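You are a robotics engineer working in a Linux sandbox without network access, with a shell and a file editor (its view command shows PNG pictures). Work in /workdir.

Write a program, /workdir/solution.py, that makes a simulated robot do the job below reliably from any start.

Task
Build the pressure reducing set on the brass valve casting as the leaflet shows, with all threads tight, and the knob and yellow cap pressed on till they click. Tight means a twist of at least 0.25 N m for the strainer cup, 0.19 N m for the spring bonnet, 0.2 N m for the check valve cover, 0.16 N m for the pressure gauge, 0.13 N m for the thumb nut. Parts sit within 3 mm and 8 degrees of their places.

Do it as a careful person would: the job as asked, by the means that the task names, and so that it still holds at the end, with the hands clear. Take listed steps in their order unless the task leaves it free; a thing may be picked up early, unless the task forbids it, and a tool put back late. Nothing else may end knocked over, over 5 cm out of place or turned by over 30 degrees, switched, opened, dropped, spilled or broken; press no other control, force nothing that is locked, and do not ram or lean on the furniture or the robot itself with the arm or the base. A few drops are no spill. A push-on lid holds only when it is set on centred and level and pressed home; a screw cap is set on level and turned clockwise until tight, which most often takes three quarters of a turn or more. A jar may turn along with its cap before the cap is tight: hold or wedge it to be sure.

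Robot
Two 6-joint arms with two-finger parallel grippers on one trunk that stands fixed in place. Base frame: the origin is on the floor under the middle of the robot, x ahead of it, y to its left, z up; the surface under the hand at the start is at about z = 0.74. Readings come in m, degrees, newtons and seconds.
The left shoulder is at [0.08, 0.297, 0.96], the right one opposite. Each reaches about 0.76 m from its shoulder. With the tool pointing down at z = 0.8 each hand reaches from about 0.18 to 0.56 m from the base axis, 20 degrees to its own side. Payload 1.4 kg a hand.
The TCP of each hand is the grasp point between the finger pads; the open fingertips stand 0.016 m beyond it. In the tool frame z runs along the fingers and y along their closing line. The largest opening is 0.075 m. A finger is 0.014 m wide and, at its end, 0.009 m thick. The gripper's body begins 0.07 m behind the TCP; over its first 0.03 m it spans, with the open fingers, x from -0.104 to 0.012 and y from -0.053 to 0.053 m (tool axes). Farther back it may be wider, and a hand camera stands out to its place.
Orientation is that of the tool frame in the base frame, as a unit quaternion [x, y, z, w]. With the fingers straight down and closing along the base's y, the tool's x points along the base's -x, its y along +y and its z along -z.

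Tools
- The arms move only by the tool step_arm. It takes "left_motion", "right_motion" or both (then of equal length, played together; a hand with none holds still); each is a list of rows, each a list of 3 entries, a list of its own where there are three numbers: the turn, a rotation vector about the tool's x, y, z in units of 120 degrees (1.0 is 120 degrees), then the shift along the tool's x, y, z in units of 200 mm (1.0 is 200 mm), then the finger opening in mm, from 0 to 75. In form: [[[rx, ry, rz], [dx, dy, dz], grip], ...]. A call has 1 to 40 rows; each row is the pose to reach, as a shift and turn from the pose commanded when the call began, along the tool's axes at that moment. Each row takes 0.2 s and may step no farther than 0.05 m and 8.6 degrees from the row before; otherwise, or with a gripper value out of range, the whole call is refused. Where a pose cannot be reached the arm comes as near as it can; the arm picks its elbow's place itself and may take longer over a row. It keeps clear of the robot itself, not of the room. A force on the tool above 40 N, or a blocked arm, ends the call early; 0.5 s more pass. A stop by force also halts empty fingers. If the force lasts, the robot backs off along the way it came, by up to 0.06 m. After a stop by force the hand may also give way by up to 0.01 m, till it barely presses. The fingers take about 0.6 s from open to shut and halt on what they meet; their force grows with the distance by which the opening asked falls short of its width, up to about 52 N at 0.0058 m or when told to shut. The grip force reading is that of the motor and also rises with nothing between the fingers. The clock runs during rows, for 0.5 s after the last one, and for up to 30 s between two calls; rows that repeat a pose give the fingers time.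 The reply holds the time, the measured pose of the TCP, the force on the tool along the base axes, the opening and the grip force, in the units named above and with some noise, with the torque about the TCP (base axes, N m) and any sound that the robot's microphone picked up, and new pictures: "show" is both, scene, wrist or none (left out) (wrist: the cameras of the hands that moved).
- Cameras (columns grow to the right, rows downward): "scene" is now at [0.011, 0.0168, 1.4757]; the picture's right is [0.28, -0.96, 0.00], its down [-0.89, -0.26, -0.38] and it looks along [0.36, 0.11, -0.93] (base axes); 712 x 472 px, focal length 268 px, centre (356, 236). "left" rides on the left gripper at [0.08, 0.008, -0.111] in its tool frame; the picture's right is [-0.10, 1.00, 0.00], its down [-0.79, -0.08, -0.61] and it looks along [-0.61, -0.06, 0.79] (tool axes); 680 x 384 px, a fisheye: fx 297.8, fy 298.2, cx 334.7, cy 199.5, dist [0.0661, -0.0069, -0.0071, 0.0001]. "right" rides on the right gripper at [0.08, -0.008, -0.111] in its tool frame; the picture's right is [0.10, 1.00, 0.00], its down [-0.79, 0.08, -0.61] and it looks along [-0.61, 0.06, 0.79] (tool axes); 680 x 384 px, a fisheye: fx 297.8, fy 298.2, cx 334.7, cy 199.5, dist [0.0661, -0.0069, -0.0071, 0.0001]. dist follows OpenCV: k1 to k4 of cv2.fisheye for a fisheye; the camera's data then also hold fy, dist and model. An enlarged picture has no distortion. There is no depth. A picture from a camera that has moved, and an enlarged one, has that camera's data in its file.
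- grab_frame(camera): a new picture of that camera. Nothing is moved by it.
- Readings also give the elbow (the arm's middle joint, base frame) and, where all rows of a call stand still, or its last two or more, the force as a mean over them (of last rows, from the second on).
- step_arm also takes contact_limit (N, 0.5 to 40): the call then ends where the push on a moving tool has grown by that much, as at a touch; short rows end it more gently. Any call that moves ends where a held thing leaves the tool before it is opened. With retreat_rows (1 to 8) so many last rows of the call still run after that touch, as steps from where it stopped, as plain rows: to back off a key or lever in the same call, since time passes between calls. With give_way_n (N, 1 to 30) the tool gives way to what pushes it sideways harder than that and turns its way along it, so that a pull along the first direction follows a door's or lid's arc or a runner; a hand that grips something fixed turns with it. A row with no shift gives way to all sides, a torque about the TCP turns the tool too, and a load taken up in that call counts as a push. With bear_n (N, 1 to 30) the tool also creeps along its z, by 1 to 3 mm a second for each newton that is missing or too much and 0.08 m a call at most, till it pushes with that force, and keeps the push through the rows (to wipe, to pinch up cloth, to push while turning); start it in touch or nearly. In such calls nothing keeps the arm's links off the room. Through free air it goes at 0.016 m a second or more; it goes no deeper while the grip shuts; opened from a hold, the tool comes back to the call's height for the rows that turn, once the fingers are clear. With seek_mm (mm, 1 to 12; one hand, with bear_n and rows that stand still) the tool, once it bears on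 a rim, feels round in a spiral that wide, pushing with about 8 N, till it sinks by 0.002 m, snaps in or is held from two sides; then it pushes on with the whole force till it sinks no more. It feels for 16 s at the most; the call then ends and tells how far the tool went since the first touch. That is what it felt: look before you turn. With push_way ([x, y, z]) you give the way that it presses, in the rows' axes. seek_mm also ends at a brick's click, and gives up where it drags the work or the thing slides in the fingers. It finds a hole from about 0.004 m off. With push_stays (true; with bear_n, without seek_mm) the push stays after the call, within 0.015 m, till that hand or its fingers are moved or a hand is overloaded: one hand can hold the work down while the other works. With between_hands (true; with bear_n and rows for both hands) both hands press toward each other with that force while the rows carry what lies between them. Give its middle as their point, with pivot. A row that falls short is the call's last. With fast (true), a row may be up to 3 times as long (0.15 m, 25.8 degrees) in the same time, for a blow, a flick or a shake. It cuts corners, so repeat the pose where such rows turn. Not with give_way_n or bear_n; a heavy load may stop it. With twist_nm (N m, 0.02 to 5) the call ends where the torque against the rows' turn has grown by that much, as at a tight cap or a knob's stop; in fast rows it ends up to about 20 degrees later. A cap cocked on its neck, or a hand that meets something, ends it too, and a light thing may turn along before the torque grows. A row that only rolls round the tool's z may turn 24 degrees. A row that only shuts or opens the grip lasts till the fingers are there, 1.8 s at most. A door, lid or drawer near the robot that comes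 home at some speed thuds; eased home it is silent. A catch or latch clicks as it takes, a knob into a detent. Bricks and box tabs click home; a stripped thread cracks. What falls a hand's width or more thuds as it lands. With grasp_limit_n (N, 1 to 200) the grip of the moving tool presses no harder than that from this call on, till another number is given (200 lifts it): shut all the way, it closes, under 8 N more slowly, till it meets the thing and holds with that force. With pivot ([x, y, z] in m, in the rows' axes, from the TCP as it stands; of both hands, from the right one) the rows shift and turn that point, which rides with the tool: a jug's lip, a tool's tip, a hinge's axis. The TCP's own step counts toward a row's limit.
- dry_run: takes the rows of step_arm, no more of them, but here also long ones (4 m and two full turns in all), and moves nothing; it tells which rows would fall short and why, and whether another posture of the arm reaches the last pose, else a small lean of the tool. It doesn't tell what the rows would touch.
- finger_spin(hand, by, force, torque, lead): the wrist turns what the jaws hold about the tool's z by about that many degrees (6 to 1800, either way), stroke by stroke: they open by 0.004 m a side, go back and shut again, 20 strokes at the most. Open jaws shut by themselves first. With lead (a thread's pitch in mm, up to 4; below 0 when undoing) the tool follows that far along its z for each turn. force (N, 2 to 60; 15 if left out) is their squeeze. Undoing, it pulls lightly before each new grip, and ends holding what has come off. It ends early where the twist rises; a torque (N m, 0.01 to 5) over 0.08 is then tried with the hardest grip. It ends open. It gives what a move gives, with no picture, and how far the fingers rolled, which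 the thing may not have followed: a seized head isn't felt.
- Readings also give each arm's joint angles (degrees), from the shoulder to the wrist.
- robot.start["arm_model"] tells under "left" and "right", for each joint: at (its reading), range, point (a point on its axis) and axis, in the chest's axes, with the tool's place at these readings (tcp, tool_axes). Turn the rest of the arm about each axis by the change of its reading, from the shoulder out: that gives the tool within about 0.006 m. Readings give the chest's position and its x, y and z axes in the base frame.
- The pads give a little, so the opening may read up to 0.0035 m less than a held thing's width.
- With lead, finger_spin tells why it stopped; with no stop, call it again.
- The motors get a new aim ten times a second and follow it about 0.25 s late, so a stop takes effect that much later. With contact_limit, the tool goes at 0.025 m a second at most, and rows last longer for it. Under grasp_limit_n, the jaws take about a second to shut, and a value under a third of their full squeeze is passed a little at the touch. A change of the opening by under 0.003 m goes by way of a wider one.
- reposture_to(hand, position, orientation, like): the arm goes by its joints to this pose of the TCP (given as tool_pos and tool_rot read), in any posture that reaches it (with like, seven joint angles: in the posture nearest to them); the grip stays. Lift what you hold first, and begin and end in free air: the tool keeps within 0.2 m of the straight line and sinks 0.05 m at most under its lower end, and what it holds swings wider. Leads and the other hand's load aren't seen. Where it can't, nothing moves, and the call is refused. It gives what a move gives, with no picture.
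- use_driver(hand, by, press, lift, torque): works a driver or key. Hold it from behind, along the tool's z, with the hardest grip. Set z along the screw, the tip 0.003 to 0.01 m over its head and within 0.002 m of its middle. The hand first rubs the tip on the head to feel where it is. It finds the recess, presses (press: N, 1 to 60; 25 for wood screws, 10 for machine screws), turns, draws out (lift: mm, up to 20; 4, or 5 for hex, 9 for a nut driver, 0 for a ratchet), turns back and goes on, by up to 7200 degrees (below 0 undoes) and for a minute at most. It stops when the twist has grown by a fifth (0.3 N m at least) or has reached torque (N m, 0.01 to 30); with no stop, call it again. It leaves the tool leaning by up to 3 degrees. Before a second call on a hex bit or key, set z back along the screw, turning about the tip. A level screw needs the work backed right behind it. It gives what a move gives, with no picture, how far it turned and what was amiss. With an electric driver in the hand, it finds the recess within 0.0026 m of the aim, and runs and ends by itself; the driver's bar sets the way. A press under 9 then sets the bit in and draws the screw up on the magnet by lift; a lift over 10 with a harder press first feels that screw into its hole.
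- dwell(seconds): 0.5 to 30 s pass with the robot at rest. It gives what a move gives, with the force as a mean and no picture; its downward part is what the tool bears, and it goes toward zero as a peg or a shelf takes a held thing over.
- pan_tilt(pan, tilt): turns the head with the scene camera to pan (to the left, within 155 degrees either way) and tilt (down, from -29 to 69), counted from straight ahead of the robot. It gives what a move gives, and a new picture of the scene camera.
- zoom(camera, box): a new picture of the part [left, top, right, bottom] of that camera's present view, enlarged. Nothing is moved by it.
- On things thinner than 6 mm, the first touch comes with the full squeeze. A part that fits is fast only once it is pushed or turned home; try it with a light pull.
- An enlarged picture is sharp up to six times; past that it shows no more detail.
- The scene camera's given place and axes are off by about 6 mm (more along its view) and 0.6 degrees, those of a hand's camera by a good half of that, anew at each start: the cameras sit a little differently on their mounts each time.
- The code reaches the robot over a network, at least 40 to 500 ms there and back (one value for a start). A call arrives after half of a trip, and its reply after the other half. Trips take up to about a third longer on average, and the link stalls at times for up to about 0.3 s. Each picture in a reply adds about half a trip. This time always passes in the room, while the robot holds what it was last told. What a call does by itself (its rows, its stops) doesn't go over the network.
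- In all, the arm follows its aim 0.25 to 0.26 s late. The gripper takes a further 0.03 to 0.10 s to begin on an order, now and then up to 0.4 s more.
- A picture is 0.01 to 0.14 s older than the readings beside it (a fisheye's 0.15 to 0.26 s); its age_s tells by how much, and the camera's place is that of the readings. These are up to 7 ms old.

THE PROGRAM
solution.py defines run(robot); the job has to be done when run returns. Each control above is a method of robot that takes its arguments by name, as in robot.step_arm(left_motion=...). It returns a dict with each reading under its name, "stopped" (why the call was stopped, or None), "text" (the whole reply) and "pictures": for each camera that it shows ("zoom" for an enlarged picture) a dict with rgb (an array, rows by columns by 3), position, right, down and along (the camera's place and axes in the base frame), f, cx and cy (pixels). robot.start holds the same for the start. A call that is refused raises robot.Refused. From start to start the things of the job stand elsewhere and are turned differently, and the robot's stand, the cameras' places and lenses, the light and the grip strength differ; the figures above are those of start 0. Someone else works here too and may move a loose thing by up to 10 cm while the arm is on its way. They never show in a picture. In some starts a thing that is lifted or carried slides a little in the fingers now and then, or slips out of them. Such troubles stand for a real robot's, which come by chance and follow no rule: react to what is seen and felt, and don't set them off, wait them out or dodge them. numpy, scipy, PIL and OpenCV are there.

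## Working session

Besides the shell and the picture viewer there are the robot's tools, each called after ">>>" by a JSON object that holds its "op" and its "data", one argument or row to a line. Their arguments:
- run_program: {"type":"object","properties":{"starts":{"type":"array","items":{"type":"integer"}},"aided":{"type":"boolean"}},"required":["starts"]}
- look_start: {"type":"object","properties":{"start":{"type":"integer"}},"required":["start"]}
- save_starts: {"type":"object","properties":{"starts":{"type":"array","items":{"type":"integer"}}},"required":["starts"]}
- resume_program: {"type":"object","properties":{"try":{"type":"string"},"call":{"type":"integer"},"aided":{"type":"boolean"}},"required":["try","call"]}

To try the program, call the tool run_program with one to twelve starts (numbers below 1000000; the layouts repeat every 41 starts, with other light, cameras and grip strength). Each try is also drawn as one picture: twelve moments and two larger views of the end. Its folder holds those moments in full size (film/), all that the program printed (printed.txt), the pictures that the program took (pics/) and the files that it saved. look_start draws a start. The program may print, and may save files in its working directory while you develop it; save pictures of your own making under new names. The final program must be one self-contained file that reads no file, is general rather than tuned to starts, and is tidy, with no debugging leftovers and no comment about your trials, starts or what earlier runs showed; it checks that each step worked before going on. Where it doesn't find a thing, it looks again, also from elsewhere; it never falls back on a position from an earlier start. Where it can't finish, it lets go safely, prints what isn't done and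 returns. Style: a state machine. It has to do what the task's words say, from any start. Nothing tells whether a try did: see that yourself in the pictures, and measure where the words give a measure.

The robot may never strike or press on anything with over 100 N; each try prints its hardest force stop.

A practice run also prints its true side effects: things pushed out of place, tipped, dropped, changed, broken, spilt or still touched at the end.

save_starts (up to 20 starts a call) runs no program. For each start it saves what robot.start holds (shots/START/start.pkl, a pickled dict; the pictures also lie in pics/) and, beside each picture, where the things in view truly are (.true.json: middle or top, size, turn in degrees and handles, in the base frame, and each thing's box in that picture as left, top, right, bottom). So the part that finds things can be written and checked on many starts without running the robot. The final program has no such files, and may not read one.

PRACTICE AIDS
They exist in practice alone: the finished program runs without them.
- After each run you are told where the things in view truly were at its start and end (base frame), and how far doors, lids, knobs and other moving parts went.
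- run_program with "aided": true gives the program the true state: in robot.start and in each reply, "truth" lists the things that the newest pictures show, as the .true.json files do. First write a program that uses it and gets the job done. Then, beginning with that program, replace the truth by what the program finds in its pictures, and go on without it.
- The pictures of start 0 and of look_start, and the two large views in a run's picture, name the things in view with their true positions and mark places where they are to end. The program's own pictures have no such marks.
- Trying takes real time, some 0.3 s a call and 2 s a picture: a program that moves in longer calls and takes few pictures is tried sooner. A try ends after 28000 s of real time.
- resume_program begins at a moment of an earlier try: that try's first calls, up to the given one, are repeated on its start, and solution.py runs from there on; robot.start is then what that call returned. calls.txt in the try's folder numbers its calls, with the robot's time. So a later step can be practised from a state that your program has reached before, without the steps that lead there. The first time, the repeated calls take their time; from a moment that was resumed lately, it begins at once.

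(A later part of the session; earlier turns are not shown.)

```bash
cd /workdir && sed -n 112,190p src/b_bench.py; cat src/f_hand.py src/g_plan.py
```

```text
                            np.array([12, 8, 5, 3, 2, 1.2, 1.0]) * MM)
    if share < 0.35:
        raise Trouble("the kit board's edges were not found")
    return Board(rough.centre[:2] + x[:2], rough.yaw + x[2]), x[3], rot([x[4], x[5], 0])


def mat_texture(view, grid):
    """The fine mottling of the bench mat on a 1 mm grid, and where the mat is seen."""
    if "mottle" not in view.cache:
        light = np.log(view.rgb.astype(np.float32) @ np.float32([0.3, 0.55, 0.15]) + 4)
        view.cache["mottle"] = np.dstack([blur(light, 0.6), shrink(mat_mask(view.rgb), 5)])
    light, seen = np.moveaxis(warp(view.cache["mottle"], view, grid), -1, 0)
    seen = (seen > 0.99).astype(np.float32)
    fine, wide = (blur(light * seen, s) / (blur(seen, s) + 1e-4) for s in (1.3, 5))
    return np.clip(fine - wide, -0.05, 0.05) * seen, seen


class MatMap:
    """The mat's mottling, by which a hand camera tells where it truly is."""

    def __init__(self, tiles):
        self.grid = plane_grid(MAP_ORIGIN, MAP_SHAPE, MM, TABLE_Z)
        self.texture = np.zeros(MAP_SHAPE, np.float32)
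        self.weight = np.zeros(MAP_SHAPE, np.float32)
        for view in tiles:
            self.add(view)

    def add(self, view):
        corners = view.on_plane(view.size * np.array([[0, 0], [0, 1], [1, 0], [1, 1]]), TABLE_Z)
        part = self.window(corners.min(0), corners.max(0))
        if min(self.weight[part].shape) < 10:
            return
        texture, seen = mat_texture(view, self.grid[part])
        del view.cache["mottle"]
        weight = np.minimum(cv2.distanceTransform(seen.astype(np.uint8), cv2.DIST_L2, 3), 20)
        weight = np.maximum(weight - 2, 0)
        total = self.weight[part] + weight
        self.texture[part] = (self.texture[part] * self.weight[part] + texture * weight) / (total + 1e-6)
        self.weight[part] = total

    @staticmethod
    def window(low, high):
        first, last = (np.clip((p[:2] - MAP_ORIGIN) / MM, 0, MAP_SHAPE).astype(int) for p in (low, high))
        return slice(first[0], last[0]), slice(first[1], last[1])

    def match(self, view, search, half=16):
        """Patches of the mat: where the view's pose puts them, and where they are."""
        middle = view.on_plane([340, 130], TABLE_Z)
        span = np.clip(1.3 * (view.p[2] - TABLE_Z), 0.2, 0.32)
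        part = self.window(middle - span, middle + span)
        grid = self.grid[part]
        if min(grid.shape[:2]) < 50:
            return np.zeros((2, 0, 3))
        texture, seen = mat_texture(view, grid)
        seen = shrink(seen, 5).astype(np.float32)
        texture *= seen
        full = cv2.blur(seen, (2 * half + 1,) * 2) > 0.7
        pitch = int(np.clip(np.sqrt(full.sum() / (60 if search > 10 else 160)), 9, 40))
        pairs, wide = [], half + search
        for i, j in np.argwhere(full[half:-half:pitch, half:-half:pitch]) * pitch + half:
            a, b = i + part[0].start, j + part[1].start
            if min(a, b) < wide or a + wide >= MAP_SHAPE[0] or b + wide >= MAP_SHAPE[1]:
                continue
            score = cv2.matchTemplate(self.texture[a - wide:a + wide + 1, b - wide:b + wide + 1],
                                      texture[i - half:i + half + 1, j - half:j + half + 1],
                                      cv2.TM_CCOEFF_NORMED)
            _, top, _, (x, y) = cv2.minMaxLoc(score)
            if top < 0.5 or not (0 < x < 2 * search and 0 < y < 2 * search):
                continue
            dx, dy = (0.5 * (lo - hi) / (lo - 2 * top + hi - 1e-9)
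                      for lo, hi in (score[y, x - 1:x + 2:2], score[y - 1:y + 2:2, x]))
            pairs.append((grid[i, j], grid[i, j] + MM * np.array([y + dy - search, x + dx - search, 0])))
        return np.array(pairs, float).reshape(-1, 2, 3).transpose(1, 0, 2)

    def locate(self, view, searches):
        """The view at its true pose and the information on that pose (shift, turn), or None."""
        for search in searches:
            seen, true = self.match(view, search)
            if len(seen) < 10:


# ---------------------------------------------------------------- the gripper

FINGERTIP = 16.5 * MM
FINGER_OUTLINE = np.array([[(5.4, 6.5, -3.2), (5.4, 3.3, 14.8)], [(5.4, 0, 14.8), (-5.0, 0, 14.8)],
                           [(-5.0, 0, 14.8), (-23.2, 0.5, -3.2)]]) * MM


def finger(side):
    """One finger in the tool frame, with its pad on the plane y = 0."""
    levels = [(15.5, -5.2, 3.4), (-5, -25, 7), (-36, -56, 22), (-50, -92, 28), (-62, -92, 28)]
    return Group(*[Hull([(x, side * y, z) for z, back, thick in pair for x in (5.6, back) for y in (0, thick)])
                   for pair in zip(levels, levels[1:])])


FINGERS = {side: finger(side) for side in (-1, 1)}


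def fingers_at(p, R, width):
    """The fingers' pieces for a tool pose and an opening in mm."""
    return [Solid(piece.shape, p + R[:, 1] * side * width * MM / 2, R)
            for side, group in FINGERS.items() for piece in group.pieces]


def find_mount(view, width):
    """The camera's true place in the tool frame, from a picture of the open fingers in that frame."""
    share = np.linspace(0.12, 0.88, 14)[:, None]
    line = np.concatenate([a + share * (b - a) for a, b in FINGER_OUTLINE]) + [0, width * MM / 2, 0]
    along = np.repeat(unit(FINGER_OUTLINE[:, 1] - FINGER_OUTLINE[:, 0]), len(share), 0)
    image, pixels = tone(view, 2.0), []
    shifts = np.stack(np.meshgrid(*[np.arange(-70, 71, 2)] * 2), -1).reshape(-1, 1, 2)
    for mirror in ([1, 1, 1], [1, -1, 1]):
        guess = view.project(line * mirror)
        normals = 2 * unit(view.project((line + 1e-4 * along) * mirror) - guess)[:, ::-1] * [1, -1]
        contrast = norm(sample(image, guess + shifts + normals) - sample(image, guess + shifts - normals))
        pixels.append(guess + shifts[np.minimum(contrast, 1.2).mean(1).argmax()])
    points, tangents = (np.r_[v, v * [1, -1, 1]] for v in (line, along))
    p = gauss_newton(lambda p: (view.posed(p, view.R).project(points) - np.concatenate(pixels)).ravel(),
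                     view.p, np.full(3, 1e-5))[0]
    p, met, _ = fit_edges(lambda _: [(lambda p: (view.posed(p, view.R), points), tangents, None)],
                          p, [4 * MM] * 3, np.array([1, 0.6, 0.4]) * MM)
    return p if met > 0.6 and norm(p - view.p) < 14 * MM else None


# ---------------------------------------------------------------- room for the gripper

FINGER_BULK = np.array([(-62, -94, 30), (-50, -94, 30), (-36, -58, 23), (-5, -26, 9), (16.5, -5.4, 5)])


def box_outline(low, high, spacing):
    return Block(low, high, BLACK).skin(spacing * MM)[0]


HAND_BULK = np.concatenate([box_outline((-107, -56, -102), (15, 56, -60), 7),
                            box_outline((-80, -36, -180), (-8, 36, -102), 9),
                            box_outline((15, -34, -145), (108, 34, -86), 8)])


@lru_cache(maxsize=64)
def gripper_cloud(shut, opened):
    """Points in the tool frame that cover the gripper while it shuts; the openings are in mm."""
    points = []
    for z in np.r_[16.5:-8:-2.5, -10:-62:-6]:
        back, thick = (np.interp(z, FINGER_BULK[:, 0], FINGER_BULK[:, k]) for k in (1, 2))
        spacing, inner, outer = 3 if z > -8 else 7, shut / 2, opened / 2 + thick
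        xs, ys = (np.linspace(a, b, int((b - a) / spacing) + 2) for a, b in ((back, 5.6), (inner, outer)))
        points += [(x, side * y, z) for x in xs for y in ys for side in (-1, 1)
                   if z > 16 or x in (back, 5.6) or y in (inner, outer)]
    return np.r_[np.array(points) * MM, HAND_BULK]


def placed(cloud, p, R):
    """A cloud of points at each of several poses."""
    return p[..., None, :] + cloud @ np.swapaxes(R, -1, -2)


def cells_of(points):
    cells = np.rint((points[..., :2] - MAP_ORIGIN) / MM).astype(np.int32)
    return np.clip(cells[..., 0], 0, MAP_SHAPE[0] - 1), np.clip(cells[..., 1], 0, MAP_SHAPE[1] - 1)


class Terrain:
    """The heights of everything on the bench; the gripper always comes from above."""

    MARGINS = np.array([1.5, 3, 6, 10]) * MM

    def __init__(self, floor, solids):
        self.floor, self.things, self.levels = floor, np.zeros(MAP_SHAPE, np.float32), {}
        for solid in solids:
            points = solid.skin(1.5 * MM)[0]
            np.maximum.at(self.things, cells_of(points), points[:, 2].astype(np.float32))

    def overlap(self, points, margin):
        """How far each cloud of points would have to rise to keep a margin from things."""
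        if margin not in self.levels:
            reach = int(margin / MM + 0.6)
            level = np.maximum(self.floor, self.things + np.float32(0.7 * margin))
            level = cv2.dilate(level, np.ones((2 * round(0.42 * reach) + 1,) * 2, np.uint8))
            self.levels[margin] = cv2.dilate(level, cv2.getStructuringElement(cv2.MORPH_CROSS, (3, 3)),
                                             iterations=reach - round(0.42 * reach))
        return np.max(self.levels[margin][cells_of(points)] - points[..., 2], -1)

    def crowding(self, points):
        """The cost of a cloud's nearness to things; endless where it would touch them."""
        cost = np.inf
        for margin, lower in zip(self.MARGINS, (6, 2.5, 0.6, 0)):
            if self.overlap(points, margin) > 0.6 * MM:
                break
            cost = lower
        return cost


def best_first(nodes, limit=40.0):
    """Yields options by rising cost from (cost, node) pairs.

    A node that can be called is only worked out when its turn comes; it gives more such pairs,
    whose costs add to its own.
    """
    heap, count, spent = [], itertools.count(), 0.0
    while True:
        for cost, node in nodes:
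            if spent + cost < limit:
                heapq.heappush(heap, (spent + cost, next(count), node))
        if not heap:
            return
        spent, _, node = heapq.heappop(heap)
        nodes = node() if callable(node) else ()
        if not callable(node):
            node.cost = spent
            yield node


LEAN_LIMITS = (-48 * DEG, 36 * DEG)


def tool_turn(yaw, lean=0.0):
    """The tool pointing down; a lean below zero lowers its camera side."""
    return rot_z(yaw) @ rot([0, lean, 0]) @ DOWN


def pad_contact(kind, lean, point, depth):
    """The width at which the pads meet a part, and the length along which they touch it.

    The point of the part lies between the pads at this depth from the fingertips.
    """
    local = (kind.points - point) @ tool_turn(0, lean) + UP * (FINGERTIP - depth)
    back = np.interp(local[:, 2] / MM, FINGER_BULK[:, 0], FINGER_BULK[:, 1]) * MM
    between = kind.points[(local[:, 2] < FINGERTIP) & (local[:, 0] < 5.4 * MM) & (local[:, 0] > back)]
    if not len(between):
        return 0.0, 0.0
    half = np.abs(between[:, 1]).max()
    touched = between[np.abs(between[:, 1]) > half - 0.3 * MM]
    if kind.round:
        touched = touched[np.abs(touched[:, 0]) < 2 * MM]
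    return 2 * half, np.ptp(touched[:, 2]) if len(touched) else 0.0


@lru_cache(maxsize=None)
def pinches(kind, lean, final):
    """Ways to hold a part with the tool leaning against its axis: (cost, point, depth, width)."""
    if not kind.round:
        options = [(np.array([x, 0, 5]) * MM, 4 * MM, cost) for x, cost in ((30, 0), (0, 9 if final else 1))]
    elif final:
        options = [(UP * (kind.tip + 2 * MM), 2 * MM, 0)]
    else:
        options = [(UP * h, depth, abs(h - kind.height / 2) / (20 * MM))
                   for h in np.arange(2 * MM, kind.height, 2 * MM) for depth in np.array([2, 5, 9]) * MM]
    found = []
    for point, depth, cost in options:
        width, length = pad_contact(kind, lean, point, depth)
        if final or length > 1.5 * MM:
            found.append((cost + 3 * np.exp(-length / (5 * MM)) * (not final) + 0.5 * (depth < 3 * MM),
                          point, depth, width))
    kept = []
    for option in sorted(found, key=lambda option: option[0]):
        if all(norm(option[1] - other[1]) > 5 * MM or option[2] != other[2] for other in kept):
            kept.append(option)
    return kept[:6]


class Stance:
    """A hand's pose in taking or leaving a part, with the openings in mm."""

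    def __init__(self, arm, p, R, width, opening, lean=0.0):
        self.arm, self.p, self.R, self.width, self.opening, self.lean = arm, p, R, width, opening, lean
        self.cost = 0.0


def strain(arm, p, R):
    """The cost of poses near the end of an arm's reach, or with the wrist rolled far."""
    q = inverse(arm.hand, p, R) - arm.model.x[:6]
    room = joint_room(q)
    return np.where(room > 0.7 * DEG, 3 * np.exp(-np.abs(room) / (4 * DEG)) + 0.3 * np.abs(q[..., 5]), np.inf)


def blocked_view(terrain, arm, p, R, target):
    """Whether something stands between the hand's camera and a point."""
    eye = p + R @ arm.mount_p
    sight = target + (eye - target)[..., None, :] * np.linspace(0.1, 0.9, 24)[:, None]
    return terrain.overlap(sight, 6 * MM) > 0


class GraspSearch:
    """The ways to take one part where it lies."""

    def __init__(self, kind, part, terrain):
        self.kind, self.part, self.terrain = kind, part, terrain
        self.own = Terrain(np.float32(0), [part])

    def at_lean(self, arms, lean, final=False):
        """Grasps with the tool at this lean against the part's axis."""
        R = self.part.R @ np.array([tool_turn(turn, lean) for turn in
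                                    np.arange(0, 360, 7.5 if self.kind.round else 180) * DEG])
        pitch = np.arctan2(R[:, 2, 0], -R[:, 2, 2])
        sound = (np.abs(R[:, 2, 1]) < 0.3) & (pitch > LEAN_LIMITS[0] - 3 * DEG) & (pitch < LEAN_LIMITS[1] + 3 * DEG)
        R, tilt = R[sound], np.abs(pitch[sound]) / (30 * DEG) + 5 * np.abs(R[sound, 2, 1])
        for cost, point, depth, width in pinches(self.kind, lean, final) if sound.any() else ():
            p = self.part.at(point) - R[:, :, 2] * (FINGERTIP - depth)
            for arm in arms:
                costs = cost + tilt + strain(arm, p, R)
                costs += 2 * blocked_view(self.terrain, arm, p + UP * 0.04, R, self.part.middle + UP * 5 * MM)
                for k in np.flatnonzero(np.isfinite(costs)):
                    yield costs[k], partial(self.openings, arm, p[k], R[k], round(width / MM), lean)

    def openings(self, arm, p, R, width, lean):
        for opening in {min(w, 74) for w in (width + 8, width + 16, round(self.kind.diameter / MM) + 14)}:
            cost = self.terrain.crowding(placed(gripper_cloud(width, opening), p, R))
            if np.isfinite(cost):
                cost += self.own.crowding(placed(gripper_cloud(opening, opening), p, R)) / 2
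                yield cost + opening * 1e-3, Stance(arm, p, R, width, opening, lean)


def rest_pitch(lean, quarters):
    """The tool's pitch for putting down a part held at this lean, and how far the part must then tip.

    The part is to rest so many quarter turns from upright.
    """
    wishes = wrap(lean + np.array([-1, 1]) * quarters * np.pi / 2)
    pitches = np.clip(wishes, *LEAN_LIMITS)
    best = np.argmin(np.abs(wishes - pitches) + 0.01 * np.abs(pitches))
    return pitches[best], abs(wishes[best] - pitches[best])


def places(arm, held, width, quarters, terrain, spots):
    """The ways to put down what a hand holds."""
    pitch = rest_pitch(np.arctan2(-held.axis[0], -held.axis[2]), quarters)[0]
    R = np.array([tool_turn(yaw, pitch) for yaw in np.arange(0, 360, 15) * DEG])
    cloud = np.r_[gripper_cloud(round(width), min(round(width) + 12, 75)), held.skin(3 * MM)[0]]

    def crowding(p, R):
        yield 2 * terrain.crowding(placed(cloud, p, R)), Stance(arm, p, R, width, min(width + 12, OPEN))

    for cost, spot in spots[arm.hand]:
        p = spot - (R @ held.middle) * [1, 1, 0] - UP * np.min(cloud @ R[0, 2])
        for k, total in enumerate(cost + strain(arm, p, R)):
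            yield total, partial(crowding, p[k], R[k])
```

```bash
cd /workdir && cat src/h_rig.py src/i_find.py
```

```text
# ---------------------------------------------------------------- cameras and arms together

class Rig:
    """The robot with its cameras, calibrated against the bench."""

    def __init__(self, robot):
        self.robot = robot
        self.arms = {hand: Arm(robot, hand) for hand in SIDE}
        self.rise, self.tilt = 0.0, np.eye(3)
        self.overview = self.board = self.mat = None

    def park(self, hand):
        self.arms[hand].play_path([inverse(hand, np.array([0.1, 0.6 * SIDE[hand], 1.0]),
                                           tool_turn(60 * DEG * SIDE[hand]))], fast=True)

    def head_zoom(self, point):
        centre = self.overview.project(point)
        half = self.overview.size / 12
        centre = np.clip(centre, half, self.overview.size - half)
        reply = self.robot.zoom(camera="scene", box=np.r_[centre - half, centre + half].tolist())
        view = View(reply["pictures"]["zoom"])
        return view.posed(view.p + UP * self.rise, self.tilt @ view.R)

    def survey(self):
        for hand in SIDE:
            self.park(hand)
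        self.overview = View(self.robot.pan_tilt(pan=0, tilt=62)["pictures"]["scene"])
        tiles = [self.head_zoom(np.array([x, y, 0.76])) for x in (0.25, 0.43, 0.62)
                 for y in (0.40, 0.14, -0.12, -0.38)]
        self.board, self.rise, self.tilt = fit_board(tiles)
        tiles = [v.posed(v.p + UP * self.rise, self.tilt @ v.R) for v in tiles]
        self.mat = MatMap(tiles)
        return tiles

    def hand_view(self, hand, searches=(5, 3)):
        """A wide picture from a hand, which also refines what is known of that hand's pose."""
        arm = self.arms[hand]
        arm.rest()
        raw = View(self.robot.grab_frame(camera=hand)["pictures"][hand])
        guess = arm.place_camera(raw)
        located = self.mat.locate(guess, searches)
        if located:
            arm.learn(guess, *located)
        return arm.place_camera(raw), bool(located)

    def hand_zoom(self, hand, point, half):
        """An enlarged picture round a point."""
        arm = self.arms[hand]
        arm.rest()
        p, R = arm.pose
        wide = arm.camera.posed(p + R @ arm.mount_p, R @ arm.mount_R)
        size = np.clip(half * wide.scale(point), 57, 190)
        centre = np.clip(wide.project(point), size, wide.size - size)
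        reply = self.robot.zoom(camera=hand, box=np.r_[centre - size, centre + size].tolist())
        return arm.place_camera(View(reply["pictures"]["zoom"]))

    def find_fingers(self, hand):
        arm = self.arms[hand]
        p, R = arm.pose
        view = self.hand_zoom(hand, p + R[:, 2] * 5 * MM, 0.062)
        mount = find_mount(view.posed(arm.mount_p, R.T @ view.R), arm.width)
        if mount is not None:
            arm.mount_p = mount
        return mount is not None

    def calibrate(self, hand):
        arm, side, found, fingers = self.arms[hand], SIDE[hand], 0, False
        for x, y, z, yaw, pitch in ((0.38, 0.40, 0.96, 0, 0), (0.36, 0.36, 0.95, 70, 0),
                                    (0.38, 0.30, 0.95, -70, 0), (0.44, 0.30, 0.96, 0, -25),
                                    (0.33, 0.08, 0.95, -40, 0)):
            R = tool_turn(yaw * side * DEG, pitch * DEG)
            arm.play_path([arm.solve(np.array([x, y * side, z]), R)], fast=True)
            fingers = fingers or self.find_fingers(hand)
            found += self.hand_view(hand, (36, 8, 3) if found < 3 else (14, 5, 3))[1]
        return found, fingers


# ---------------------------------------------------------------- telling things by colour and outline

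MAT_MIDDLE, MAT_REACH = np.array([0.43, 0, TABLE_Z]), np.array([0.23, 0.5, 1])
DIRECTIONS, EDGE_WORTH = 8, 4
BARE_WOOD = np.float32([32, -14, 60])

# Each material's colours as (share, three mean hues, their spreads) in hundredths; wood's are relative to its grain.
PALETTE = {
    MAT: [(80, -1, 0, 3, 5, 5, 22), (20, 2, -2, -33, 5, 5, 23)],
    WOOD: [(60, 1, 0, 0, 3, 4, 10), (18, 8, -7, -22, 5, 6, 22), (20, 18, -18, -65, 8, 9, 33),
           (2, -7, 10, 8, 5, 6, 17)],
    BRASS: [(41, 38, -30, 14, 5, 6, 26), (18, 28, -4, 35, 9, 16, 36), (18, 44, -45, -1, 5, 8, 25),
            (14, 28, -35, -67, 15, 11, 33), (5, 32, -14, -140, 10, 12, 25), (5, 55, -67, -19, 7, 12, 33)],
    BLACK: [(58, 23, 15, -53, 5, 6, 45), (28, 24, 6, -101, 11, 6, 40), (15, 42, -10, -88, 9, 10, 51)],
    WHITE: [(65, 22, 16, 69, 5, 6, 26), (23, 24, 6, 28, 6, 6, 35), (12, 36, -6, 26, 5, 6, 27)],
    GREY: [(57, 20, 16, 30, 5, 6, 33), (43, 32, 0, 9, 6, 8, 27)],
    STEEL: [(57, 22, 16, 64, 5, 6, 23), (28, 33, 3, -47, 7, 8, 56), (15, 44, -20, -8, 5, 7, 34)],
    BLUE: [(37, 1, 55, -47, 19, 17, 47), (32, -50, 80, -10, 16, 14, 21), (31, -40, 84, -77, 16, 10, 35)],
    GREEN: [(40, -67, -51, -61, 25, 11, 34), (37, -59, -34, 12, 13, 7, 26), (23, -87, -50, 8, 7, 6, 20)],
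    YELLOW: [(49, 22, -36, 55, 5, 25, 19), (33, 50, -136, -32, 8, 30, 30), (18, 36, -109, 36, 6, 29, 27)],
    ORANGE: [(76, 60, -26, 32, 11, 6, 20), (24, 92, -47, -35, 13, 11, 29)],
    RED: [(61, 98, 8, 13, 20, 5, 19), (39, 126, -13, -36, 31, 12, 34)],
    CLEAR: [(64, 16, 17, 54, 5, 5, 26), (36, 18, 11, -4, 6, 5, 24)],
}


def mat_colour(view):
    pixels = np.stack(np.meshgrid(*[np.arange(0, n, 4) for n in view.size]), -1)
    mat = mat_mask(view.rgb)[::4, ::4] & np.all(np.abs(view.on_plane(pixels, TABLE_Z) - MAT_MIDDLE) < MAT_REACH, -1)
    if mat.sum() < 30:
        raise Trouble("the bench mat is not in view")
    return np.median(view.rgb[::4, ::4][mat], 0).astype(np.float32) + 6


def plan_view(wide, tiles, low, high, z, step):
    """Pictures from one camera joined into a view straight down, with a pixel to each step at height z.

    Its colours are given in units of the mat's colour; they are zero where nothing is seen.
    """
    grid = plane_grid(low, np.rint((high - low)[:2] / step).astype(int), step, z)
    base = warp(wide.rgb.astype(np.float32) + 6, wide, grid)
    base[~shrink(base[..., 0] > 5.9, 3)] = 0
    total, weight = base.copy(), np.ones(grid.shape[:2], np.float32)
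    for tile in tiles:
        corners = (tile.on_plane(tile.size * np.array([[0, 0], [0, 1], [1, 0], [1, 1]]), z) - low)[:, :2] / step
        part = tuple(slice(max(int(a), 0), max(int(b), 0)) for a, b in zip(corners.min(0), corners.max(0)))
        if min(weight[part].shape) < 20:
            continue
        feather = cv2.distanceTransform(np.pad(np.ones(tile.size[::-1] - 6, np.uint8), 3), cv2.DIST_L1, 3)
        smooth = blur(tile.rgb.astype(np.float32) + 6, 0.35 * step * tile.scale(grid[part].mean((0, 1))))
        image = warp(np.dstack([smooth, np.minimum(feather, 40)]), tile, grid[part])
        image, inside = image[..., :3], image[..., 3]
        own, other = image[inside > 0][::7], base[part][inside > 0][::7]
        sound = (np.maximum(own, other).max(-1) < 245) & (np.minimum(own, other).min(-1) > 30)
        if sound.sum() > 100:
            gain = np.median(other[sound] / own[sound], 0)
            trust = inside ** 2 * min(gain.mean(), 1.5) ** 4
            total[part] += image * gain * trust[..., None]
            weight[part] += trust
    cy, cx = (wide.p - low)[:2] / step
    return View(dict(rgb=total / weight[..., None] / mat_colour(wide), position=wide.p, right=[0, 1, 0],
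                     down=[1, 0, 0], along=-UP, f=(wide.p[2] - z) / step, cx=cx, cy=cy))


def hues(rgb):
    """Redness, blueness and lightness, in hundredths of log scales."""
    return np.log(rgb + 1e-3) @ np.float32([[100, 0, 30], [-100, -100, 50], [0, 100, 20]])


def grain(hue, on_board, pace):
    """The hues of the bare board, which change across its grain and hardly along it."""
    if on_board.sum() < 100 * pace:
        return BARE_WOOD
    usual = np.clip(np.median(hue[on_board][::5], 0), BARE_WOOD - [16, 16, 45], BARE_WOOD + [16, 20, 60])
    relative = (np.clip(hue - usual, [-16, -20, -25], [16, 22, 35]) * on_board[..., None] * 3 + 128).astype(np.uint8)
    narrow = cv2.medianBlur(np.ascontiguousarray(relative[:, ::pace]), 9)
    return usual + (cv2.resize(narrow, hue.shape[1::-1]).astype(np.float32) - 128) / 3


def likelihood(hue, material):
    layers, total = np.moveaxis(hue, -1, 0).astype(np.float32, order="C"), 0
    for share, *row in PALETTE[material]:
        distance = sum(np.square((layer - mean) / spread) for layer, mean, spread in zip(layers, row[:3], row[3:]))
        total = total + share * 630 / (row[3] * row[4] * row[5]) * np.exp(-0.5 * np.minimum(distance, 60))
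    return total


@lru_cache(maxsize=None)
def aspect(shape, distance, polar, around):
    """What an eye sees of a shape: skin points with their colours and areas, and edges with their tangents."""
    solid = Solid(shape)
    eye = solid.middle + distance * (np.sin(polar) * heading(around) + np.cos(polar) * UP)
    spacing = np.clip(solid.size / 14, 1.2 * MM, 3 * MM)
    points, normals, colours = solid.skin(spacing)
    facing = np.sum(normals * unit(eye - points), 1)
    seen = facing > 0.15
    seen[seen] = ~solid.hides(points[seen], eye)
    rims, tangents = solid.edges(eye, spacing)
    worth = np.r_[facing[seen] * (spacing / MM) ** 2, np.full(len(rims), EDGE_WORTH * spacing / MM)]
    return np.r_[points[seen], rims], colours[seen], tangents, worth.astype(np.float32)


def seen_from(solid, eye):
    """The solid's aspect in the base frame."""
    sight = (eye - solid.middle) @ solid.R
    polar, around, turn = angle_between(sight, UP), azimuth(sight), solid.R
    if isinstance(solid.shape, Lathe):
        polar, around, turn = round(polar / 0.1) * 0.1, 0, turn @ rot_z(around)
    else:
        polar, around = round(polar / 0.2) * 0.2, round(around / 0.3) * 0.3
    points, colours, tangents, worth = aspect(solid.shape, 0.75 if norm(sight) > 0.35 else 0.18, polar, around)
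    return solid.p + points @ turn.T, colours, tangents @ turn.T, worth


def tipped(tilts):
    """Turns that tip a round part by these angles, in a coarse ring of directions."""
    return [rot(heading(around) * tilt) for tilt in tilts
            for around in np.linspace(0, 2 * np.pi, 1 + int(15 * abs(np.sin(tilt))), endpoint=False)]


@lru_cache(maxsize=None)
def rests(kind):
    """The ways in which a part can lie on level ground."""
    if not kind.round:
        return [rot_z(yaw * DEG) @ rot([roll * DEG, 0, 0]) for yaw in range(0, 360, 15) for roll in (0, 90, 180, 270)]
    outline = np.r_[kind.shape.starts, kind.shape.starts * [-1, 1]]
    hull = outline[cv2.convexHull(np.float32(outline / MM), returnPoints=False).ravel()]
    tilts = {round(abs(azimuth(side)), 3) for side in np.roll(hull, -1, 0) - hull if norm(side) > 6 * MM}
    return tipped(sorted(tilt for tilt in tilts if tilt < 1.6 or not kind.either_way))


class Sighting:
    """How a solid fits a picture: its score, how well colours and edges agree, and how much of it is in view."""

    def __init__(self, solid, values, shown, worth, edge):
        self.solid, self.score, self.shown = solid, values @ worth, shown @ worth / worth.sum()
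        self.colour, self.outline = (values[part] @ worth[part] / ((0.75 * shown[part] + 0.25) @ worth[part])
                                     for part in (~edge, edge))
        self.quality = np.clip(self.colour + 0.9, 0, 1.7) * np.clip(self.outline, 0, 0.7)


class Evidence:
    """For each pixel of a plan view, how much speaks for each material and for an edge in each direction.

    The mat's layer tells instead whether the pixel is seen and not yet explained, the wood's whether it is bare.
    """

    SCALE = 40

    def __init__(self, view, board):
        self.view, self.board = view, board
        self.per_mm = view.f[0] / (view.p[2] - BOARD_Z) * MM
        pixels = np.stack(np.meshgrid(*[np.arange(n, dtype=np.float32) for n in view.size]), -1)
        self.ground = view.on_plane(pixels, TABLE_Z).astype(np.float32)
        raised = board.outside(view.p + (self.ground - view.p) * ((view.p[2] - BOARD_Z) / (view.p[2] - TABLE_Z)))
        beyond, hue = np.minimum(board.outside(self.ground), raised), hues(view.rgb)
        seen = shrink(np.pad(view.rgb[2:-2, 2:-2, 0] > 0, 2), 5)
        wood = grain(hue, seen & (raised < -2 * MM), round(10 * self.per_mm))
        odds = [likelihood(hue - wood if material == WOOD else hue, material) for material in PALETTE]
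        odds[WOOD] = odds[MAT] * (beyond > -4 * MM) + odds[WOOD] * (beyond < 4 * MM)
        rest = odds[WOOD] + 0.1 * sum(odds[2:]) + 0.2
        odds[BRASS] = odds[BRASS] + 0.3 * odds[WHITE] + 0.6 * odds[WOOD] * (raised < -2 * MM)
        self.layers = np.zeros((*beyond.shape, len(odds) + DIRECTIONS), np.int8)
        for k, own in enumerate(odds):
            self.layers[..., k] = np.clip(np.log((own + 0.1) / rest), -1.5, 1.5) * self.SCALE
        self.layers[..., WOOD] = np.where(odds[WOOD] > 0.5 * rest, 1, -1)
        image = blur(np.sqrt(90 * view.rgb), 0.5)
        across_x, across_y = (cv2.Sobel(image, -1, *order) / 8 for order in ((1, 0), (0, 1)))
        slopes = [norm(across_y * np.float32(np.cos(a)) - across_x * np.float32(np.sin(a)))
                  for a in np.arange(DIRECTIONS) * np.pi / DIRECTIONS]
        steepest = np.max(slopes, 0) + 1e-3
        around = blur(steepest, 1.8) + 0.07
        for k, slope in enumerate(slopes):
            self.layers[..., len(odds) + k] = np.clip(slope ** 4 / steepest ** 3 / around - 0.6, -0.5, 1) * self.SCALE
        rim = (np.abs(raised) < 1.5 * MM) | (np.abs(beyond) < 1.5 * MM)
        self.layers[rim, len(odds):] = np.minimum(self.layers[rim, len(odds):], 0.25 * self.SCALE)
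        self.layers[..., MAT] = 1
        self.blank(~seen | ~board.in_work_area(self.ground))

    def blank(self, mask):
        self.layers[mask] = 0

    def claim(self, solid):
        """Takes a solid's outline out of the evidence."""
        mask = np.zeros(self.layers.shape[:2], np.uint8)
        for piece in solid.pieces():
            if isinstance(piece.shape, Hull):
                outline = cv2.convexHull(np.rint(self.view.project(piece.at(piece.shape.corners))).astype(np.int32))
                cv2.fillConvexPoly(mask, outline, 1)
            else:
                spots = np.rint(self.view.project(piece.skin(1.5 * MM)[0])).astype(int)
                spots = spots[self.view.shows(spots)]
                mask[spots[:, 1], spots[:, 0]] = 1
        self.blank(grow(mask, 2 * round(2 * self.per_mm) + 1))

    def marks(self, solid):
        """The pixel, layer and worth of each point at which a solid is tested."""
        points, colours, tangents, worth = seen_from(solid, self.view.p)
        pixels = self.view.project(points)
        along = self.view.project(points[len(colours):] + 1e-4 * tangents) - pixels[len(colours):]
        direction = np.rint(azimuth(along.T) / np.pi * DIRECTIONS).astype(int) % DIRECTIONS
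        return np.rint(pixels).astype(int), np.r_[colours, len(PALETTE) + direction], worth

    def values(self, pixels, layers):
        pixels = np.clip(pixels, 0, self.view.size - 1)
        return self.layers[pixels[..., 1], pixels[..., 0], layers]

    def judge(self, solid):
        pixels, layers, worth = self.marks(solid)
        return Sighting(solid, self.values(pixels, layers) / self.SCALE, self.values(pixels, MAT), worth,
                        layers >= len(PALETTE))

    def slide(self, solid, reach, step):
        """The best score of a solid as it slides over the picture by so many mm, and where its middle then shows."""
        pixels, layers, worth = self.marks(solid)
        offsets = np.arange(-int(reach / step), int(reach / step) + 1) * max(1, round(step * self.per_mm))
        shifts = np.stack(np.meshgrid(offsets, offsets), -1).reshape(-1, 2)
        strides = np.array([1, self.view.size[0]]) * self.layers.shape[2]
        cells = (shifts @ strides)[:, None] + (np.clip(pixels, 0, self.view.size - 1) @ strides + layers)
        scores = self.layers.take(cells, mode="clip") @ worth / self.SCALE
        return scores.max(), self.view.project(solid.middle) + shifts[scores.argmax()]

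    def rested(self, shape, R, pixel):
        """The shape at rest on the bench, with its middle showing at this pixel."""
        middle = ball_of(shape)[0]
        points = (skin_of(shape, 3 * MM)[0] - middle) @ R.T
        low = points[:, 2].min()
        points = points[points[:, 2] < low + BOARD_Z - TABLE_Z]
        heights = TABLE_Z - low + np.linspace(0, BOARD_Z - TABLE_Z, 15)
        middles = self.view.on_plane(pixel, heights[:, None])
        cloud = middles[:, None] + points
        sunk = np.max(np.minimum(BOARD_Z - cloud[..., 2], -self.board.outside(cloud)), 1)
        return Solid(shape, middles[np.argmax(sunk < np.where(heights < heights[-1], 1.5 * MM, 1))] - R @ middle, R)

    def climb(self, shape, R, pixel, free=False):
        """Shifts a shape and turns it, about the vertical or freely, to where it fits best."""
        score, pixel = self.slide(self.rested(shape, R, pixel), 3, 1)
        step = min(8 * DEG, 5 * MM / ball_of(shape)[1]) if free or not isinstance(shape, Lathe) or abs(R[2, 2]) < 0.99 else 0
        while step > 0.8 * MM / ball_of(shape)[1]:
            was = score
            for axis, sign in itertools.product(R.T[:2] if free else [UP], (-1, 1)):
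                turned = rot(axis * sign * step) @ R
                other, where = self.slide(self.rested(shape, turned, pixel), 2, 1)
                if other > score:
                    score, pixel, R = other, where, turned
            step *= 0.9 if score > was else 0.5
        score, pixel = self.slide(self.rested(shape, R, pixel), 1, 0.5)
        return self.judge(self.rested(shape, R, pixel))

    def sweep(self, shape, turns, pixel, reach, count):
        """The few best, and well distinct, among these turns of a shape, each with its pixel."""
        trials = [(*self.slide(self.rested(shape, R, pixel), reach, max(1.5, reach / 6)), R) for R in turns]
        axes, kept = np.s_[:, 2:] if isinstance(shape, Lathe) else np.s_[:], []
        for _, where, R in sorted(trials, key=lambda trial: -trial[0]):
            if len(kept) < count and all(np.abs(R - other)[axes].max() > 0.5 for other, _ in kept):
                kept.append((R, where))
        return kept

    def search(self, kind, pixel, reach):
        """The best fit of a part within so many mm of a pixel; it lies level unless it plainly leans on something."""
        shape = kind.shape
        starts = self.sweep(shape, rests(kind), pixel, reach, 3)
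        if kind.round and all(R[2, 2] < 0.99 for R, _ in starts):
            starts += self.sweep(shape, [np.eye(3)], pixel, reach, 1)
        fits = [self.climb(shape, R, where) for R, where in starts]
        level = max(fits, key=lambda seen: seen.score + abs(seen.score) * 0.04 * (seen.solid.axis[2] > 0.99))
        if not kind.round:
            return level
        pixel = self.view.project(level.solid.middle)
        propped = abs(self.board.outside(level.solid.middle)) < kind.diameter / 2 + 8 * MM
        starts = [(level.solid.R, pixel)] + self.sweep(shape, tipped(np.radians([20, 40]) if propped else []), pixel, 6, 1)
        leaning = max((self.climb(shape, R, where, True) for R, where in starts), key=lambda seen: seen.score)
        plain = leaning.score - level.score > abs(level.score) * (0.06 if propped else 0.25)
        return leaning if plain and angle_between(leaning.solid.axis, level.solid.axis) > 8 * DEG else level

    def proposals(self, kind, tried):
        """The places not yet tried that hold most of a part's colours."""
        shares = np.bincount(kind.colours, minlength=len(PALETTE)) / len(kind.colours)
        size = int(1.5 * ball_of(kind.shape)[1] / MM * self.per_mm / 2) | 1
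        vote = 0
        for k in np.flatnonzero(shares > 0.1):
            layer = np.clip(self.layers[::2, ::2, k] / np.float32(self.SCALE) + 0.9, 0, 1.5) * self.layers[::2, ::2, MAT]
            vote = vote + np.minimum(cv2.blur(layer, (size, size)), 1.5 * shares[k])
        sharp = cv2.blur((self.layers[::2, ::2, len(PALETTE):].max(-1) > self.SCALE / 2).astype(np.float32), (size, size))
        vote = blur(vote * np.minimum(sharp / 0.1, 1), 1 + size / 8)
        peaks = (vote > 0.06) & (vote >= cv2.dilate(vote, np.ones((size, size), np.uint8)))
        for pixel in np.argwhere(peaks)[np.argsort(-vote[peaks])][:, ::-1] * 2.0:
            if all(norm(pixel - other) > size / 2 for other in tried):
                tried.append(pixel)
                yield pixel

    def find(self, kinds):
        """Finds those of the parts that are in view, the plainest first, and claims them."""
        found, entries, tried = {}, [], {kind: [] for kind in kinds}
        for count, needed in ((2, 0.55), (1, 0.4), (3, 0.3), (3, 0.22)):
            for kind in kinds:
                reach = int(0.5 * ball_of(kind.shape)[1] / MM) + 2
                for pixel in itertools.islice(self.proposals(kind, tried[kind]), count * (kind.name not in found)):
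                    entries.append((self.search(kind, pixel, reach), kind))
            while entries := [(self.judge(seen.solid), kind) for seen, kind in entries if kind.name not in found]:
                seen, kind = max(entries, key=lambda entry: entry[0].score * max(entry[0].quality - needed, 0) ** 0.5)
                if seen.quality <= needed:
                    break
                found[kind.name] = seen
                self.claim(seen.solid)
        return found

    def match(self, layer, boxes, degrees):
        """Fits a pattern of boxes to a layer; gives the share met, the pixel and the yaw."""
        vote = cv2.resize(np.sign(layer).astype(np.float32), None, fx=0.25, fy=0.25, interpolation=cv2.INTER_AREA)
        origin = self.view.on_plane([1.5, 1.5], TABLE_Z)
        step = self.view.on_plane([1.5, 5.5], TABLE_Z)[0] - origin[0]
        share, place, yaw = match_pattern(vote, origin, step, boxes, degrees)
        return share, self.view.project(at_height(place, TABLE_Z)), yaw

    def find_leaflet(self):
        boxes = [([0, -0.21], [0.06, 0.21], -1), ([-0.02, -0.21], [0, 0.21], 2),
                 ([0, 0.24], [0.03, 0.27], 2), ([0, -0.27], [0.03, -0.24], 2)]
        share, pixel, yaw = self.match(self.layers[..., WOOD], boxes, np.arange(-18, 19, 1.5))
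        return Solid(LEAFLET, self.view.on_plane(pixel, TABLE_Z), rot_z(yaw)) if share > 0.4 else None

    def find_casting(self):
        _, pixel, yaw = self.match(self.layers[..., BRASS], [([-0.16, -0.018], [0.16, 0.018], 1)], range(0, 180, 3))
        fits = [self.climb(CASTING, R, self.slide(self.rested(CASTING, R, pixel), 24, 2)[1])
                for R in (rot_z(yaw), rot_z(yaw + np.pi))]
        self.fits = fits
        return max(fits, key=lambda seen: seen.score)

    def confirm(self, solid, reach=4):
        """The best fit of a solid close to where it is thought to be."""
        _, pixel = self.slide(solid, reach, 1)
        shift = self.view.on_plane(pixel, solid.middle[2]) - solid.middle
        return self.judge(Solid(solid.shape, solid.p + shift, solid.R))
```

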